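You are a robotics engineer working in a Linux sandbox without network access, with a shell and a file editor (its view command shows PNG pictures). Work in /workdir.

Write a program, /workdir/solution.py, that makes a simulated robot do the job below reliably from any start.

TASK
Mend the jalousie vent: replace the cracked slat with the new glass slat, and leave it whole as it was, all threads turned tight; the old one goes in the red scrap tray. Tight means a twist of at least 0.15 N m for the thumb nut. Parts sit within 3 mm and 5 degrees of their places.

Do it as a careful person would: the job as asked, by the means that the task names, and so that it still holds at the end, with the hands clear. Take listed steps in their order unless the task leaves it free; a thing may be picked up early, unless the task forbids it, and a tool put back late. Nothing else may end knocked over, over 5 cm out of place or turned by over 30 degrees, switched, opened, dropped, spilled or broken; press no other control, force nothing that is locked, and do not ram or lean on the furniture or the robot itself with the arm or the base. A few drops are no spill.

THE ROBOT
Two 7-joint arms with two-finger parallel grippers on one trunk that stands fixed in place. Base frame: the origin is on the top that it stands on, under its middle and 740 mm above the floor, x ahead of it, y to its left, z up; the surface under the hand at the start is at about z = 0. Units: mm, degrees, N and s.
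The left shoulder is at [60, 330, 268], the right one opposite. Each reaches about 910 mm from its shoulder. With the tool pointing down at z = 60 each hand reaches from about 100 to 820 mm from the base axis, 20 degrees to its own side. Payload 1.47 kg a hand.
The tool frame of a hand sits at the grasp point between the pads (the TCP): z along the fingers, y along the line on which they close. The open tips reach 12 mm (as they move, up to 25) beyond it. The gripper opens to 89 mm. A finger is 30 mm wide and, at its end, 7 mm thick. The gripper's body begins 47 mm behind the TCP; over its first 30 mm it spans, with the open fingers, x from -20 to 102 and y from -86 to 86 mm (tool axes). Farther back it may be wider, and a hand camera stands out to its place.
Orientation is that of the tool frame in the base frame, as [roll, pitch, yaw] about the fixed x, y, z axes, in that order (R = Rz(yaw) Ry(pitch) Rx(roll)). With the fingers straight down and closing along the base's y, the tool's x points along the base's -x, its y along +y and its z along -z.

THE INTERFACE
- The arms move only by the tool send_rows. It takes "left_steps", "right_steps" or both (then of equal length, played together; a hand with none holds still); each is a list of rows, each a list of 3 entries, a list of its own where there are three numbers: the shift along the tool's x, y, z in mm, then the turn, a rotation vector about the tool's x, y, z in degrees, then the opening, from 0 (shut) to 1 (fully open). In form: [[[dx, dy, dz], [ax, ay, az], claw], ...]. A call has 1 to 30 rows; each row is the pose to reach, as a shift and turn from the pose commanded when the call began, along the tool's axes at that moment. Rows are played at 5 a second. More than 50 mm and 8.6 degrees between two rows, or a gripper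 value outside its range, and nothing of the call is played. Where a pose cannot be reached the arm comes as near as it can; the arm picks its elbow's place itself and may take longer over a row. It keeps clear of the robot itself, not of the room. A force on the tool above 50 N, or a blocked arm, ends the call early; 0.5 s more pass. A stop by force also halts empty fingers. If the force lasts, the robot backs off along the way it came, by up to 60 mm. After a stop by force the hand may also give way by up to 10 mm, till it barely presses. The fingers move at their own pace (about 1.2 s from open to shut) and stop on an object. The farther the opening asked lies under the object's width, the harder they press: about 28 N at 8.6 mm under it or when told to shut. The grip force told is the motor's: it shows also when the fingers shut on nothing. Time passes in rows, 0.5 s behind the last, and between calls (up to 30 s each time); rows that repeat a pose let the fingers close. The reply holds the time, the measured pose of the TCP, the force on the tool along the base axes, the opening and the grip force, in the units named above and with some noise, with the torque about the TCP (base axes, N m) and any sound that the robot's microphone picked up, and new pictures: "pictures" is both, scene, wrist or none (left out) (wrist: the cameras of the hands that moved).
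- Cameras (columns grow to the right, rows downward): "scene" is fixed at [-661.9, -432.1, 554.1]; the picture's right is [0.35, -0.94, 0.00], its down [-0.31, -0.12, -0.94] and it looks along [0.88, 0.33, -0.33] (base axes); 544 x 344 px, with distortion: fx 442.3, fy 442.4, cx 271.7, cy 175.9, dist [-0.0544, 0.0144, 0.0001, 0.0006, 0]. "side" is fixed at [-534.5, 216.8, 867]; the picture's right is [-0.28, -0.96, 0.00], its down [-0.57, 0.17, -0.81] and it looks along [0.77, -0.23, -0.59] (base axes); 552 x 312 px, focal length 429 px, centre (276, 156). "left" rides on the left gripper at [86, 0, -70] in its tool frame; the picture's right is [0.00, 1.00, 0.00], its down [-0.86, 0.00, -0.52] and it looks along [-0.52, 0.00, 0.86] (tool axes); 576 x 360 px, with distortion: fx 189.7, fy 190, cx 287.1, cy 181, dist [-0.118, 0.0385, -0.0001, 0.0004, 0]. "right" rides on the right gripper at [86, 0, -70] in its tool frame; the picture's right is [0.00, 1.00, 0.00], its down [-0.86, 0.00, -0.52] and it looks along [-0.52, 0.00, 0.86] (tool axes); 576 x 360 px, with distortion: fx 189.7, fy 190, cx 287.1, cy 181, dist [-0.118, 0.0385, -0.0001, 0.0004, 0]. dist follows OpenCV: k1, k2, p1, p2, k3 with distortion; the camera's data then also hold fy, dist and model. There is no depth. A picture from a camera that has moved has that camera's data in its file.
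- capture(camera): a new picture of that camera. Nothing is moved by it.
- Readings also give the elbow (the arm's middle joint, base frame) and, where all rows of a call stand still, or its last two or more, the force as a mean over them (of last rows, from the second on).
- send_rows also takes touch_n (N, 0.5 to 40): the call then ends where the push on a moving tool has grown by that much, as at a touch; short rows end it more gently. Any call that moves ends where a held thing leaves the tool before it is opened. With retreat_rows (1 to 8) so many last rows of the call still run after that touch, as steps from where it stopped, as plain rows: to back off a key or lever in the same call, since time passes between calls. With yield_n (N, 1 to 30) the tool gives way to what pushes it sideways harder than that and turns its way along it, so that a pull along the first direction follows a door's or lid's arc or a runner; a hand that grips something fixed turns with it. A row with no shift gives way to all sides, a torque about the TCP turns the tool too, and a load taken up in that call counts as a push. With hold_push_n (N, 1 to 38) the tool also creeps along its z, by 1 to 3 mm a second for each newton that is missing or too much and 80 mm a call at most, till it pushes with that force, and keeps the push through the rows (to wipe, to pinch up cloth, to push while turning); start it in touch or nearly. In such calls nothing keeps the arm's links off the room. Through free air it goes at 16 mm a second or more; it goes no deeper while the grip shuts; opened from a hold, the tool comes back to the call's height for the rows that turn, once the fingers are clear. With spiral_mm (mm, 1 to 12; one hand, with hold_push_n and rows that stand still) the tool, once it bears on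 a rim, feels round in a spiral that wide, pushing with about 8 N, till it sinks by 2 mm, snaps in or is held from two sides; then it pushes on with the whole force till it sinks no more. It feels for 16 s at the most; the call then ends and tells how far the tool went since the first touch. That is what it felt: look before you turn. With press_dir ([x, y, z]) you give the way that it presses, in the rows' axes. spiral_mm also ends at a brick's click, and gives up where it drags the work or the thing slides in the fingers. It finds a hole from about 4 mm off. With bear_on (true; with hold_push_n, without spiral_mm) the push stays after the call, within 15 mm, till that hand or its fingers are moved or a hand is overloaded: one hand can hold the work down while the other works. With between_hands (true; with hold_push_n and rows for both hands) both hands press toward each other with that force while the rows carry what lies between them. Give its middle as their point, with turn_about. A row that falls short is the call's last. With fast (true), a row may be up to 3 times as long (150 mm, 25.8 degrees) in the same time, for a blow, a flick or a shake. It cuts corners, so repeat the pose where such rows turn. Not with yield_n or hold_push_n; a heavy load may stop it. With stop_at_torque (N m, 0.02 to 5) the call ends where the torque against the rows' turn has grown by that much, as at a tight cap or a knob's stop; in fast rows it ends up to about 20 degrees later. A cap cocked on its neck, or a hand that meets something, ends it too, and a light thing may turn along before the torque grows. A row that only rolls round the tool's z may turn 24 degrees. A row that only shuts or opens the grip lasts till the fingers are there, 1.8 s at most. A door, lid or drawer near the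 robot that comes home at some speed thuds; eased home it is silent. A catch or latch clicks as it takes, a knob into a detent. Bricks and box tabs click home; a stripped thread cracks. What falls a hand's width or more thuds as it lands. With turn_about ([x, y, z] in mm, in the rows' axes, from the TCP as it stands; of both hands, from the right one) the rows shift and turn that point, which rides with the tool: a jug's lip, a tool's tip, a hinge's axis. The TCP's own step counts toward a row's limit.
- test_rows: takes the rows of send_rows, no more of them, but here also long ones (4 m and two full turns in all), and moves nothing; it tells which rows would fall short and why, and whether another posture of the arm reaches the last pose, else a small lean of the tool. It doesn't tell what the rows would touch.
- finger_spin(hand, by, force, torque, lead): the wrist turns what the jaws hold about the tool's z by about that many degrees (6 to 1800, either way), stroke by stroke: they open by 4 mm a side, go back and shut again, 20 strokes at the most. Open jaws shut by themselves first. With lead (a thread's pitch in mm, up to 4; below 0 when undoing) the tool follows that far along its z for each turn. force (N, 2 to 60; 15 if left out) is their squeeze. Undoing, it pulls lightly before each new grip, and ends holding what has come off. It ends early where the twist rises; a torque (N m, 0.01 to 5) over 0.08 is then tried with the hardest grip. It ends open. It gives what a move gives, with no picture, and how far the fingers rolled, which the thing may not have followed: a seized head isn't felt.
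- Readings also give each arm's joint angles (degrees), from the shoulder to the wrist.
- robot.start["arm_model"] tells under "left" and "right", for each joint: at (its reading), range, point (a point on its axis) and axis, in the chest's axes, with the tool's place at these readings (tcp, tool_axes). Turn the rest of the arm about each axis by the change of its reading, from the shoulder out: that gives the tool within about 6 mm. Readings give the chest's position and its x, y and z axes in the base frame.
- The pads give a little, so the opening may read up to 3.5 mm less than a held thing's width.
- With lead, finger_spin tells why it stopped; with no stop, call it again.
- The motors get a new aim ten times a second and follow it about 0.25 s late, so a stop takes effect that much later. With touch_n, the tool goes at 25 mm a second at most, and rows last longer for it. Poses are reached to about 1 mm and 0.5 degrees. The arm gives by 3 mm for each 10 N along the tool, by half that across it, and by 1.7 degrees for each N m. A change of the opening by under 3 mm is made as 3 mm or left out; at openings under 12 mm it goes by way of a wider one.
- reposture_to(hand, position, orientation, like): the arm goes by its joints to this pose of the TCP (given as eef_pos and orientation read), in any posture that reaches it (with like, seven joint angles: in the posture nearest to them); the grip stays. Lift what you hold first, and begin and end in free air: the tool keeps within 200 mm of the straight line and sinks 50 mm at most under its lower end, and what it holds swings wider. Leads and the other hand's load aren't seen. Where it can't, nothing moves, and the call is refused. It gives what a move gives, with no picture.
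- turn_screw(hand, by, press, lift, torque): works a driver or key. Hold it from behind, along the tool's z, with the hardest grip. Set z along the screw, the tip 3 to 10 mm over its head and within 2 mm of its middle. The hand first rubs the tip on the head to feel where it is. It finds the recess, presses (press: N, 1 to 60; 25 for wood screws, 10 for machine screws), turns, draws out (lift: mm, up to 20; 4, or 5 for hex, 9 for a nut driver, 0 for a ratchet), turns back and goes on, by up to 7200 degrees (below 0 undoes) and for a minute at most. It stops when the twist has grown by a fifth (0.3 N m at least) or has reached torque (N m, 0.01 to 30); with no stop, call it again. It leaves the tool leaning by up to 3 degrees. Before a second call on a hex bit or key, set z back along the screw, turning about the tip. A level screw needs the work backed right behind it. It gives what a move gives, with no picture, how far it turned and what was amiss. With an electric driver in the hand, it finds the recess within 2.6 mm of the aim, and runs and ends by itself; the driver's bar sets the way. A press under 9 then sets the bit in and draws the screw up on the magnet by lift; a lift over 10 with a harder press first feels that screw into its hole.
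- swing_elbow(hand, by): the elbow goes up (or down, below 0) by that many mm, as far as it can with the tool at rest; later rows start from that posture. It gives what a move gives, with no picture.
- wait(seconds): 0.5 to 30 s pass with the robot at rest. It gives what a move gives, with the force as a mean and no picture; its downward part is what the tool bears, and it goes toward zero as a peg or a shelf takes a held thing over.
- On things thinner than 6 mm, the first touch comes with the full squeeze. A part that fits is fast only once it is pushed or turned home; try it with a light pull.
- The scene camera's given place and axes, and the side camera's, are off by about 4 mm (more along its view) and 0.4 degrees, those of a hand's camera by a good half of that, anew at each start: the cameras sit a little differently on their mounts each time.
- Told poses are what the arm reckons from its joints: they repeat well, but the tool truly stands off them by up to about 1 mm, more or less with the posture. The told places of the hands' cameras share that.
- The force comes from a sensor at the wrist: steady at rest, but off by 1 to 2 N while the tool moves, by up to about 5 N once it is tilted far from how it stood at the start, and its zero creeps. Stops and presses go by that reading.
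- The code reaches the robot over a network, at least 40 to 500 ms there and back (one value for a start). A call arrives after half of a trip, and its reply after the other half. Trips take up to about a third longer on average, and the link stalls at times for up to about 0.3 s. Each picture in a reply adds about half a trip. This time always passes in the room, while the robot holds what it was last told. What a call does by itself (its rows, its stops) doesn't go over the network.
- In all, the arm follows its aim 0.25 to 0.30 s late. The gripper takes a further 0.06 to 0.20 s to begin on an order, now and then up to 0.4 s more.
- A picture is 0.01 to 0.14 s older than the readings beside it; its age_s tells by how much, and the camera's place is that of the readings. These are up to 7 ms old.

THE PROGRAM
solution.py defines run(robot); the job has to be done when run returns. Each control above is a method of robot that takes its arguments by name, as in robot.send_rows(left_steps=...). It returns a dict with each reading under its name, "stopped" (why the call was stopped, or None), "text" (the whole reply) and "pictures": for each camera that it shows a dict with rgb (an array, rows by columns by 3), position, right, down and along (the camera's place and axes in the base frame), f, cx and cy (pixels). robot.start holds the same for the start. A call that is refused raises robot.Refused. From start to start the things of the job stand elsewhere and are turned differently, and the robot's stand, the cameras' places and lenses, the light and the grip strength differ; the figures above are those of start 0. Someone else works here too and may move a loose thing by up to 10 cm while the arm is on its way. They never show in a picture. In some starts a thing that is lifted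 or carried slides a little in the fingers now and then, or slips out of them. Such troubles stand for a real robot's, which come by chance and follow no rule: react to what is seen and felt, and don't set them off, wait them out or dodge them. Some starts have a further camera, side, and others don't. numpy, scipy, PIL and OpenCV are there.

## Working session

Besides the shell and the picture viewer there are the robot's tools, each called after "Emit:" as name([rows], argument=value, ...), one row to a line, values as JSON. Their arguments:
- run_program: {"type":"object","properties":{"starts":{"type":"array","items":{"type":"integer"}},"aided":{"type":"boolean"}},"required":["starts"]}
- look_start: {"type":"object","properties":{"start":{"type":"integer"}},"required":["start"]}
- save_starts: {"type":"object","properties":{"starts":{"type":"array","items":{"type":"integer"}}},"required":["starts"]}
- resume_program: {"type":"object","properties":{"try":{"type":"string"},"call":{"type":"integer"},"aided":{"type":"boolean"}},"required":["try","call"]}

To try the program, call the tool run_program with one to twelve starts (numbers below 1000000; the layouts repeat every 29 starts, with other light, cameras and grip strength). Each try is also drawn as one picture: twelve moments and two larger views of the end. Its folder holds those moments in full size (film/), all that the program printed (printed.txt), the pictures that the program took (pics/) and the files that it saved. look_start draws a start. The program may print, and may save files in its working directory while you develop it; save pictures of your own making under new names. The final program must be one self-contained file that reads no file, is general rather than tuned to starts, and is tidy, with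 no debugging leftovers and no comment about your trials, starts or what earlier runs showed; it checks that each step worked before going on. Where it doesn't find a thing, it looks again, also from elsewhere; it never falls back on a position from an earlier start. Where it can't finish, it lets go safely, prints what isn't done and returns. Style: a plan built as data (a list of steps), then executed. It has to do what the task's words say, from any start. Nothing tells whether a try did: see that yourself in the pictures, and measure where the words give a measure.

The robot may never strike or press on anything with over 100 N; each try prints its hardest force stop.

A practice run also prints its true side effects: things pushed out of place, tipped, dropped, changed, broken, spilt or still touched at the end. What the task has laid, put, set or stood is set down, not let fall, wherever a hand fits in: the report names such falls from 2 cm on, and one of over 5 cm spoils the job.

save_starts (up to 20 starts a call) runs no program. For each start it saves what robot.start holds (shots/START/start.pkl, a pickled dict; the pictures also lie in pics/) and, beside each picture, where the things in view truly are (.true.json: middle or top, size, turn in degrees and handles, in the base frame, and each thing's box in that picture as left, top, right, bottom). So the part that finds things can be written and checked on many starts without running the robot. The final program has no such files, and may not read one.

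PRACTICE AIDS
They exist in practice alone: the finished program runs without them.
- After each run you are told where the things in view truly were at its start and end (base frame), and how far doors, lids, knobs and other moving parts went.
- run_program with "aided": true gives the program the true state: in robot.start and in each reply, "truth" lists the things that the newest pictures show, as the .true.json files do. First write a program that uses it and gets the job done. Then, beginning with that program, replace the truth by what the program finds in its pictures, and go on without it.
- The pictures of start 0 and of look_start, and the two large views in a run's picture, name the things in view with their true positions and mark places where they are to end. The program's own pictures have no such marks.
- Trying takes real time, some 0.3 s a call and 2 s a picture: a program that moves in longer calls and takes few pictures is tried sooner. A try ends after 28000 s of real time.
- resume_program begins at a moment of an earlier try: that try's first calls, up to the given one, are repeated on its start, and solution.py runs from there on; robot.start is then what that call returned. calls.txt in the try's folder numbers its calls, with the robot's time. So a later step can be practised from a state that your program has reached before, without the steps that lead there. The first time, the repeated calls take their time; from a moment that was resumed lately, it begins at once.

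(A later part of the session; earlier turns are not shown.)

```bash
cd /workdir && wc -l src/*.py && ls runs | tail -20
```

```text
    9 src/00_head.py
   76 src/10_geometry.py
   53 src/20_views.py
   86 src/22_shapes.py
  113 src/24_fit.py
   70 src/26_things.py
  102 src/28_scene.py
   96 src/30_arm.py
  129 src/32_hand.py
  156 src/40_planner.py
  234 src/50_places.py
  317 src/60_worker.py
 1441 total
011_start11
011_start14
011_start2
011_start25
011_start4
012_start14
013_start4
014_start4
015_start30
015_start32
015_start33
015_start37
015_start38
015_start40
015_start42
015_start45
015_start48
015_start50
015_start55
016_start11
```

```bash
cd /workdir && cat src/00_head.py src/10_geometry.py src/20_views.py src/22_shapes.py src/24_fit.py src/26_things.py src/28_scene.py
```

```text
"""Mend the jalousie vent: swap the cracked slat for the new one and fasten the keeper bar again."""
import dataclasses
import itertools
import math

import cv2
import numpy as np
from scipy import ndimage, spatial
from scipy.spatial.transform import Rotation


# ---------------------------------------------------------------- geometry

UP = np.array([0.0, 0.0, 1.0])


def vec(*values):
    return np.array(values, float)


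def unit(v):
    return v / np.linalg.norm(v, axis=-1, keepdims=True)


def wrap(angle, period=360.0):
    return (angle + period / 2) % period - period / 2


def heading(v):
    return math.degrees(math.atan2(v[1], v[0]))


def shift(x=0.0, y=0.0, z=0.0):
    pose = np.eye(4)
    pose[:3, 3] = x, y, z
    return pose


def turn(x=0.0, y=0.0, z=0.0):
    """The pose that turns by a rotation vector, in degrees."""
    pose = np.eye(4)
    pose[:3, :3] = cv2.Rodrigues(np.radians(vec(x, y, z)))[0]
    return pose


def flat(x, y, yaw, z=0.0):
    return shift(x, y, z) @ turn(z=yaw)


def nudge(six):
    return shift(*six[:3]) @ turn(*six[3:])


def six_of(pose):
    return np.r_[pose[:3, 3], Rotation.from_matrix(pose[:3, :3]).as_rotvec(degrees=True)]


def inverse(pose):
    return np.linalg.inv(pose)


def carry(pose, points):
    return np.asarray(points, float) @ pose[:3, :3].T + pose[:3, 3]


def raised(pose, height):
    return shift(z=height) @ pose


def yaw_of(pose):
    return heading(pose[:3, 0])


def between(start, end, most_mm, most_degrees):
    """Evenly spaced poses on the straight way from start to end, without the start."""
    step = six_of(inverse(start) @ end)
    count = max(1, math.ceil(np.linalg.norm(step[:3]) / most_mm), math.ceil(np.linalg.norm(step[3:]) / most_degrees))
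    return [start @ nudge(step * k / count) for k in range(1, count + 1)]


def lattice(xs, ys, zs):
    return np.array(list(itertools.product(np.atleast_1d(xs), np.atleast_1d(ys), np.atleast_1d(zs))), float)


DOWN = turn(x=180)


# ---------------------------------------------------------------- pictures

# Colours as log(red / green), log(blue / green) and log(green), told from those of the table's wood.
WOOD = vec(0.12, -0.25, 5.0)
COLOURS = {
    "wood": (0.0, 0.0, -0.1), "oak": (0.12, -0.2, -0.5), "yellow": (0.08, -0.5, 0.0), "brown": (0.19, 0.07, -0.55),
    "red": (0.65, 0.1, -0.8), "glass": (-0.24, 0.11, -0.1), "white": (-0.11, 0.19, 0.1), "blue": (-0.5, 0.6, -0.5),
    "leaf": (-0.3, -0.3, -0.9), "black": (-0.1, 0.2, -1.4)}
COLOUR_SCALE = vec(1.0, 1.0, 0.12)


def sample(image, pixels):
    """The image's values at these pixels, which lie along the last axis."""
    grid = pixels.reshape(len(pixels), -1, 2).astype(np.float32)
    values = cv2.remap(image, grid, None, cv2.INTER_LINEAR, borderMode=cv2.BORDER_REPLICATE)
    return values.reshape(pixels.shape[:-1] + image.shape[2:])


class View:
    """One picture, its camera, and for each colour a map of how likely a pixel is of it."""

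    def __init__(self, picture, mount=np.eye(4), hidden_by=None):
        self.rgb = picture["rgb"].astype(np.float32)
        self.told = np.eye(4)
        self.told[:3] = np.column_stack([picture[key] for key in ("right", "down", "along", "position")])
        self.pose = self.told @ mount
        self.focal = vec(picture["f"], picture.get("fy", picture["f"]))
        self.centre = vec(picture["cx"], picture["cy"])
        self.distortion = picture.get("dist", [0.0] * 5)
        self.hidden_by = hidden_by or Boxes()
        tone = np.log(cv2.GaussianBlur(self.rgb, (0, 0), 0.6) + 8)
        tone = np.stack([tone[..., 0] - tone[..., 1], tone[..., 2] - tone[..., 1], tone[..., 1]], axis=-1)
        some, wood = tone[::4, ::4].reshape(-1, 3), WOOD
        for reach in (0.1, 0.08, 0.06):
            near = some[np.linalg.norm((some - wood) * COLOUR_SCALE, axis=1) < reach]
            wood = np.median(near, axis=0) if len(near) > 100 else wood
        apart = np.stack([np.square((tone - wood - colour) * COLOUR_SCALE).sum(axis=-1) for colour in COLOURS.values()])
        odds = np.exp((apart.min(axis=0) - apart) / 0.01).astype(np.float32)
        self.maps = dict(zip(COLOURS, odds / odds.sum(axis=0)))

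    def project(self, points, pose=None):
        """The pixels of the points, and which of them lie in the picture."""
        local = carry(inverse(self.pose if pose is None else pose), points)
        ray = local[..., :2] / np.maximum(local[..., 2:], 1.0)
        x, y = ray[..., 0], ray[..., 1]
        k1, k2, p1, p2, k3 = self.distortion
        r2 = x * x + y * y
        skew = np.stack([2 * p1 * x * y + p2 * (r2 + 2 * x * x), p1 * (r2 + 2 * y * y) + 2 * p2 * x * y], axis=-1)
        pixels = (ray * (1 + r2 * (k1 + r2 * (k2 + r2 * k3)))[..., None] + skew) * self.focal + self.centre
        inside = np.all((pixels > 3) & (pixels < vec(*self.rgb.shape[1::-1]) - 4), axis=-1)
        return pixels, inside & (local[..., 2] > 10) & (r2 < 5)


# ---------------------------------------------------------------- shapes

class Boxes:
    """A set of boxes, each given by the pose of its middle and its size."""

    def __init__(self, boxes=()):
        self.boxes = list(boxes)

    def __add__(self, other):
        return Boxes(self.boxes + other.boxes)

    def at(self, pose):
        return Boxes((pose @ middle, size) for middle, size in self.boxes)

    def distance(self, points):
        nearest = np.full(points.shape[:-1], 1000.0)
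        for middle, size in self.boxes:
            beyond = np.abs(carry(inverse(middle), points)) - np.divide(size, 2)
            nearest = np.minimum(nearest, np.linalg.norm(np.maximum(beyond, 0), axis=-1) + np.minimum(beyond.max(axis=-1), 0))
        return nearest

    def hide(self, eye, points):
        """Which of the points lie behind a box, seen from the eye."""
        hidden = np.zeros(len(points), bool)
        for middle, size in self.boxes:
            start, half = carry(inverse(middle), eye), np.divide(size, 2) - 0.5
            way = carry(inverse(middle), points) - start + 1e-9
            low, high = (-half - start) / way, (half - start) / way
            enter, leave = np.minimum(low, high).max(axis=1), np.maximum(low, high).min(axis=1)
            hidden |= (enter < leave) & (enter < 1) & (leave > 0)
        return hidden


class Solid:
    """An upright prism of one colour. With top_only, the colour shows on its top face alone."""

    def __init__(self, colour, middle, size, sides=4, top_only=False):
        self.colour, self.middle, self.size, self.top_only = colour, middle, vec(*size), top_only
        angles = np.radians(45 + 360 * np.arange(sides) / sides)
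        self.outline = np.c_[np.cos(angles), np.sin(angles), np.zeros(sides)] * self.size / (2 ** 0.5 if sides == 4 else 2)
        self.box = (middle, self.size * (1 if sides == 4 else vec(0.7, 0.7, 1)))

    def at(self, pose):
        return Solid(self.colour, pose @ self.middle, self.size, len(self.outline), self.top_only)

    def edges(self):
        """For points along the edges: the point, the edge's way, the normals of its two faces, and a point within."""
        top, ways = self.size[2] / 2 * UP, np.roll(self.outline, -1, axis=0) - self.outline
        normals, lines = unit(np.cross(ways, UP)), []
        for i, (corner, way, normal) in enumerate(zip(self.outline, ways, normals)):
            if self.top_only:
                lines += [(corner + top, way, UP, -UP)]
            else:
                lines += [(corner + top, way, UP, normal), (corner - top, way, -UP, normal),
                          (corner - top, 2 * top, normal, normals[i - 1])]
        rows = []
        for start, way, first, second in lines:
            count = math.ceil(np.linalg.norm(way) / np.clip(self.size.max() / 20, 1.5, 4))
            for point in start + way * (np.arange(count)[:, None] + 0.5) / count:
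                rows.append((point, unit(way), first, second, point + unit(top * self.top_only - point)))
        rows = np.array(rows) @ self.middle[:3, :3].T
        rows[:, [0, 4]] += self.middle[:3, 3]
        return rows

    def paint(self):
        """Points that show the colour, and points around that don't."""
        level = self.size[2] / 2 * UP * self.top_only
        thin, rim = 2 if self.top_only else np.argmin(self.size), 0.6 * self.size.max() ** 0.5 + 6
        counts = np.where(np.arange(3) == thin, 1, np.clip(self.size / 12, 1, 6).astype(int))
        spans = [((np.arange(count) + 0.5) / count - 0.5) * length for length, count in zip(self.size, counts)]
        around = np.concatenate([lattice(*spans[:i], vec(-1, 1) * (self.size[i] / 2 + rim), *spans[i + 1:])
                                 for i in range(3) if i != thin])
        return carry(self.middle, lattice(*spans) + level), carry(self.middle, around + level)


class Shape:
    """A thing as the cameras see it. It looks the same again when turned about z by its period."""

    def __init__(self, solids, period=360, boxes=Boxes()):
        self.solids, self.period = solids, period
        self.boxes = Boxes(solid.box for solid in solids) + boxes
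        edges = [solid.edges() for solid in solids]
        self.edges = np.concatenate(edges)
        self.edge_colours = np.repeat([solid.colour for solid in solids], [len(rows) for rows in edges])


# ---------------------------------------------------------------- finding shapes in pictures

ON_TABLE = vec(15, 15, 0, 0, 0, 8)
MOUNT_SPREAD = vec(2.5, 2.5, 3.5, 0.3, 0.3, 0.3)


def evidence(views, colour, points, hidden_by=Boxes()):
    """For each point, the share of the views onto it that show the colour there."""
    shown, count = np.zeros(len(points)), np.zeros(len(points))
    for view in views:
        pixels, seen = view.project(points)
        seen[seen] = ~(view.hidden_by + hidden_by).hide(view.pose[:3, 3], points[seen])
        columns, rows = np.rint(pixels[seen]).astype(int).T
        shown[seen] += view.maps[colour][rows, columns]
        count += seen
    return shown / np.maximum(count, 1 + 0.25 * (len(views) > 2))


def search(shape, views, low, high, step, count, blocked=Boxes()):
    """The likeliest places of a shape that stands on the table, between two corners, with their scores."""
    pad = math.ceil((np.linalg.norm(shape.edges[:, 0, :2], axis=1).max() + 30) / step)
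    xs, ys = (np.arange(-pad, math.ceil((b - a) / step) + pad) * step + a for a, b in zip(low, high))
    layers, marks = {}, []
    for solid in shape.solids:
        share = 1 / sum(other.colour == solid.colour for other in shape.solids) / len(set(shape.edge_colours))
        for points, sign in zip(solid.paint(), (1.0, -0.7)):
            for point in points:
                key = solid.colour, step * round(point[2] / step)
                if key not in layers:
                    layers[key] = evidence(views, key[0], lattice(xs, ys, key[1])).reshape(len(xs), -1).astype(np.float32)
                marks.append((layers[key], point, sign * share / len(points)))
    yaws = np.linspace(0, shape.period, max(1, round(shape.period * pad / 80)), endpoint=False)
    scores = np.zeros((len(yaws), len(xs) - 2 * pad, len(ys) - 2 * pad), np.float32)
    for score, yaw in zip(scores, yaws):
        cells = pad + np.rint(carry(turn(z=yaw), [mark[1] for mark in marks])[:, :2] / step).astype(int)
        for (layer, _, weight), (i, j) in zip(marks, cells):
            score += np.float32(weight) * layer[i:i + score.shape[0], j:j + score.shape[1]]
    scores[:, blocked.distance(lattice(xs[pad:-pad], ys[pad:-pad], 8)).reshape(scores.shape[1:]) < 0] = -1
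    peaks = np.argwhere(scores == ndimage.maximum_filter(scores, (9, 7, 7), mode=("wrap", "nearest", "nearest")))
    peaks = peaks[np.argsort(-scores[tuple(peaks.T)])[:count]]
    return [(flat(xs[i + pad], ys[j + pad], yaws[k]), float(scores[k, i, j])) for k, i, j in peaks]


def match_edges(shape, pose, view, camera, hidden_by, reach):
    """Looks across each visible edge of the shape, up to reach pixels, for the picture's edge of that colour."""
    eye, edges = carry(inverse(pose), camera[:3, 3]), shape.edges
    facing = np.einsum("nfk,nk->nf", edges[:, 2:4], eye - edges[:, 0]) > 0
    pixels, seen = view.project(carry(pose, edges[:, 0]), camera)
    seen &= facing[:, 0] != facing[:, 1]
    seen[seen] = ~(shape.boxes.at(pose) + view.hidden_by + hidden_by).hide(camera[:3, 3], carry(pose, edges[seen, 0]))
    edges, pixels, colours = edges[seen], pixels[seen], shape.edge_colours[seen]
    if not len(edges):
        return np.zeros((0, 3)), np.zeros((0, 2)), np.zeros((0, 2)), np.zeros(0)
    along = view.project(carry(pose, edges[:, 0] + edges[:, 1]), camera)[0] - pixels
    outward = unit(along[:, ::-1] * (1, -1) + 1e-9)
    outward *= np.sign(np.sum(outward * (pixels - view.project(carry(pose, edges[:, 4]), camera)[0]), axis=1))[:, None]
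    offsets = np.arange(-reach - 2, reach + 2.1, 0.5)
    line = pixels[:, None] + offsets[:, None] * outward[:, None]
    strip = [line + side * outward[:, None, ::-1] * (1, -1) for side in (-1, 0, 1)]
    rgb = np.mean([sample(view.rgb, row) for row in strip], axis=0)
    colour = np.zeros(line.shape[:2])
    for name in set(colours):
        colour[colours == name] = sample(view.maps[name], line[colours == name])
    steep = np.linalg.norm(rgb[:, 5:-3] - rgb[:, 3:-5], axis=2) + 1e-6
    ends = np.clip(colour[:, :-8] - colour[:, 8:], 0, 1)
    best = np.clip(np.argmax(steep * ends * np.exp(-0.5 * (offsets[4:-4] / reach) ** 2), axis=1), 2, steep.shape[1] - 3)
    rows, near = np.arange(len(best))[:, None], best[:, None] + np.arange(-2, 3)
    crest = np.maximum(steep[rows, near] - 0.6 * steep[rows, near].max(axis=1, keepdims=True), 0)
    offset = np.sum(crest * offsets[4:-4][near], axis=1) / crest.sum(axis=1)
    weight = np.clip(2 * ends[rows[:, 0], best] - 0.5, 0, 1) * np.clip(steep[rows[:, 0], best] / 12, 0, 1)
    return edges[:, 0], pixels + offset[:, None] * outward, outward, weight * np.clip(np.linalg.norm(along, axis=1) * 2, 0, 1) ** 0.5


@dataclasses.dataclass
class Fit:
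    pose: np.ndarray
    mount: np.ndarray
    support: float
    agreeing: float
    doubt: np.ndarray


def fit(shape, pose, views, spread=ON_TABLE, reaches=(10, 6, 3, 2), hidden_by=Boxes(), with_mount=False):
    """Lays the shape's edges onto those in the views. spread tells how far off each of the pose's six values may be."""
    spread = np.r_[spread, MOUNT_SPREAD * with_mount]
    free, values = spread > 0, np.zeros(12)

    def unpack(scaled):
        values[free] = scaled * spread[free]
        return pose @ nudge(values[:6]), nudge(values[6:])

    def misses(scaled):
        place, mount = unpack(scaled)
        return np.concatenate([np.sum((view.project(carry(place, points), view.pose @ mount)[0] - found) * outward, axis=1)
                               for view, (points, found, outward, _) in zip(views, matches)])

    scaled = np.zeros(free.sum())
    for reach in reaches:
        place, mount = unpack(scaled)
        matches = [match_edges(shape, place, view, view.pose @ mount, hidden_by, reach) for view in views]
        weights = np.concatenate([match[3] for match in matches])
        for tolerance in reach * vec(0.6, 0.3, 0.2, 0.2):
            miss = misses(scaled)
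            slopes = np.column_stack([(misses(scaled + 1e-4 * axis) - miss) / 1e-4 for axis in np.eye(len(scaled))])
            trust = weights / (1 + (miss / tolerance) ** 2) ** 2
            normal = slopes.T @ (slopes * trust[:, None]) + np.eye(len(scaled))
            scaled = scaled - np.linalg.solve(normal, slopes.T @ (miss * trust) + scaled)
    agreeing = float(np.sum(weights * (np.abs(misses(scaled)) < 0.5 * reaches[-1])))
    doubt = np.zeros(12)
    doubt[free] = np.sqrt(np.diag(np.linalg.inv(normal))) * spread[free]
    return Fit(*unpack(scaled), agreeing / max(len(weights), 1), agreeing, doubt[:6])


# ---------------------------------------------------------------- the things of the job

@dataclasses.dataclass(eq=False)
class Kind:
    """What a thing looks like and the room it takes. Its origin is at its foot, and the jaws close along its y."""
    solids: list
    body: Boxes
    turns: int = 2
    snug: bool = True
    width: float = 0.0
    approach: float = 0.0
    squeeze: float = 0.0
    grasps: tuple = ()

    def __post_init__(self):
        self.alike = [turn(z=360 * k / self.turns) for k in range(self.turns)]
        self.skin = np.concatenate([
            carry(middle, lattice(*(np.linspace(-0.5, 0.5, 2 + int(length / 35)) * length for length in size)))
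            for middle, size in self.body.boxes])


PAD = 17.0


def block(length, width, top, x=0.0, y=0.0):
    return shift(x, y, top / 2), vec(length, width, top)


def grasp_at(height, offset=0.0, lean=0.0):
    """The tool's pose when the pads, leaning within the x-z plane, lie on the point at that height."""
    return shift(offset, 0, height) @ turn(y=lean) @ shift(z=PAD) @ DOWN


SIDES = (-1, 1)
STUD_OFFSET, STUD_TOP, POST_TOP, BAR_TOP, THREAD = 145.0, 107.0, 80.5, 92.5, 6.5
SLAT_SEATS = [shift(29.3 + 55 * k, 0, 44.3) @ turn(y=30.9) @ turn(z=90) @ shift(z=-37.5) for k in range(-2, 2)]
RAILS = ([block(320, 9.2, 46, y=83.4 * side) for side in SIDES]
         + [block(29.7, 152, 45.3, x=145.15 * side) for side in SIDES])
STUDS = [block(width, width, top, x=STUD_OFFSET * side) for side in SIDES for width, top in ((14, POST_TOP), (5, STUD_TOP))]
TRAY_WALLS = ([block(110, 185, 4)] + [block(4, 185, 35, x=53 * side) for side in SIDES]
              + [block(110, 4, 35, y=90.5 * side) for side in SIDES])
BOARD = shift(y=-94) @ turn(x=60) @ shift(y=150), vec(422, 301, 3)

FRAME = Kind([Solid("white", *rail, top_only=True) for rail in RAILS], Boxes(RAILS + STUDS), turns=1)
HOLDER = Kind([], Boxes([block(70, 100, 34)]))
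TRAY = Kind([Solid("red", *block(110, 185, 35))], Boxes(TRAY_WALLS))
LEAFLET = Kind([Solid("white", *BOARD)], Boxes([BOARD, block(420, 190, 6)]), turns=1)
NUT = Kind([Solid("yellow", shift(z=10), (27.7, 27.7, 11), sides=20)], Boxes([block(22, 22, 15.5)]), turns=12,
           width=27.7, approach=46, squeeze=19, grasps=(grasp_at(11),))
BAR = Kind([Solid("brown", *block(320, 22, 12))], Boxes([block(320, 22, 12)]), snug=False,
           width=22, approach=40, squeeze=10, grasps=(grasp_at(10.5, 62),))
SLAT = Kind([Solid("glass", *block(150, 6, 75))], Boxes([block(150, 6, 75)]), width=6, approach=18, squeeze=0,
            grasps=tuple(grasp_at(64, offset, lean) for offset in (0, -25, 25, -45, 45)
                         for lean in (0, -20, 20, -40, 40, -55, 55) if offset * lean >= 0))


class Thing:
    """A thing, which lies on the table or rides on its bearer: another thing or a hand."""

    def __init__(self, name, kind, local=None, bearer=None):
        self.name, self.kind, self.local, self.bearer, self.place = name, kind, local, bearer, None

    @property
    def pose(self):
        return self.local if self.bearer is None else self.bearer.pose @ self.local

    def rest(self, pose, bearer=None, place=None):
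        self.local, self.bearer, self.place = pose if bearer is None else inverse(bearer.pose) @ pose, bearer, place


# ---------------------------------------------------------------- where the things are

WHOLE_TABLE = vec(0, -680), vec(1020, 680)
# How far off a thing may be, in mm and degrees: seen from close by, held in the jaws, and come to rest in its seat.
CLOSE_BY = vec(6, 6, 0.7, 0.1, 0.1, 3)
IN_JAWS = vec(3, 0.2, 1, 0.2, 4, 0.2)
IN_SEAT = vec(3, 3, 3, 3, 3, 3)


def levelled(pose):
    return flat(*pose[:2, 3], yaw_of(pose))


def apart(first, second):
    """The distance and the angle between two poses."""
    step = six_of(inverse(first) @ second)
    return np.linalg.norm(step[:3]), np.linalg.norm(step[3:])


class Scene:
    """The things of the job, and what the pictures tell of their places."""

    def __init__(self):
        self.frame, self.holder = Thing("vent", FRAME), Thing("slat holder", HOLDER)
        self.tray, self.leaflet = Thing("scrap tray", TRAY), Thing("leaflet", LEAFLET)
        self.slats = [Thing("slat", SLAT, seat, self.frame) for seat in SLAT_SEATS]
        self.things = [self.frame, self.tray, self.leaflet, self.holder, *self.slats,
                       Thing("new slat", SLAT, shift(z=10) @ turn(z=90), self.holder),
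                       Thing("keeper bar", BAR, shift(z=POST_TOP), self.frame),
                       Thing("first nut", NUT, shift(-STUD_OFFSET, 0, BAR_TOP), self.frame),
                       Thing("second nut", NUT, shift(STUD_OFFSET, 0, BAR_TOP), self.frame)]

    def __getitem__(self, name):
        return next(thing for thing in self.things if thing.name == name)

    def standing(self):
        return [thing for thing in self.things if thing.bearer is None and thing.local is not None]

    def riders(self, bearer):
        return [thing for thing in self.things if thing.bearer is bearer and thing.kind.snug]

    def boxes(self, *but):
        known = [thing for thing in self.things if thing.local is not None and (thing.bearer is None or thing.bearer.pose is not None)]
        return sum((thing.kind.body.at(thing.pose) for thing in known if thing not in but), Boxes())

    def shape_of(self, thing):
        solids = thing.kind.solids + [solid.at(rider.local) for rider in self.riders(thing) for solid in rider.kind.solids]
        own = sum((rider.kind.body.at(rider.local) for rider in self.things if rider.bearer is thing), thing.kind.body)
        return Shape(solids, 360 / thing.kind.turns, own if thing.kind is not TRAY else Boxes())

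    def others(self, thing):
        return self.boxes(thing, *(rider for rider in self.things if rider.bearer is thing))

    def measure(self, thing, pose, views, spread, reaches=(6, 3, 2), **options):
        return fit(self.shape_of(thing), pose, views, spread, reaches, self.others(thing), **options)

    def find(self, thing, views, low, high):
        """The best fit for a thing that stands on the table between two corners, or None."""
        shape, others, fits = self.shape_of(thing), self.others(thing), []
        for pose, score in search(shape, views, low, high, 5 if thing.kind.width else 10, 4, others):
            found = fit(shape, pose, views, ON_TABLE, (10, 6, 4, 3), others)
            if score > 0.12 and found.support > 0.15 and found.agreeing > 15:
                fits.append((score * found.support, len(fits), found))
        return max(fits)[-1] if fits else None

    def find_all(self, views):
        """Looks for the things that aren't found yet. Tells whether none is missing."""
        for thing in (self.frame, self.tray, self.leaflet, self.holder):
            found = thing.local is None and self.find(thing, views, *WHOLE_TABLE)
            if found:
                thing.local = found.pose
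        return len(self.standing()) == 4

    def follow(self, thing, view, far=False):
        """Measures a thing on the table anew from close by; with far, it may have been moved. Tells whether it is seen."""
        starts = [levelled(thing.pose)]
        found = far and self.find(thing, [view], thing.pose[:2, 3] - 130, thing.pose[:2, 3] + 130)
        if found:
            nearest = min((found.pose @ alike for alike in thing.kind.alike), key=lambda pose: apart(pose, thing.pose)[1])
            starts += [nearest] if apart(nearest, thing.pose)[1] < 60 else []
        best = max((self.measure(thing, start, [view], CLOSE_BY, (10, 5, 3, 2)) for start in starts), key=lambda one: one.support)
        if best.support < 0.3 or best.agreeing < 15:
            return False
        thing.local = best.pose
        return True

    def follow_in_jaws(self, part, view):
        """Measures how a held part has slid along the pads and turned between them."""
        pads = part.bearer.pose @ shift(z=PAD)
        grip = inverse(pads) @ part.pose
        found = fit(Shape([solid.at(grip) for solid in part.kind.solids]), pads, [view], IN_JAWS, (8, 4, 3, 2))
        if found.support > 0.3:
            part.rest(found.pose @ grip, part.bearer)

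    def taped_slat(self, views):
        """The slat that is marked as cracked by blue tape, or None."""
        face = lattice(np.linspace(-65, 65, 40), 0, np.linspace(35, 73, 12))
        blue = [np.sum(evidence(views, "blue", carry(slat.pose, face), self.boxes(slat))) for slat in self.slats]
        second, first = sorted(blue)[-2:]
        return self.slats[np.argmax(blue)] if first > 2 * second + 2 else None
```

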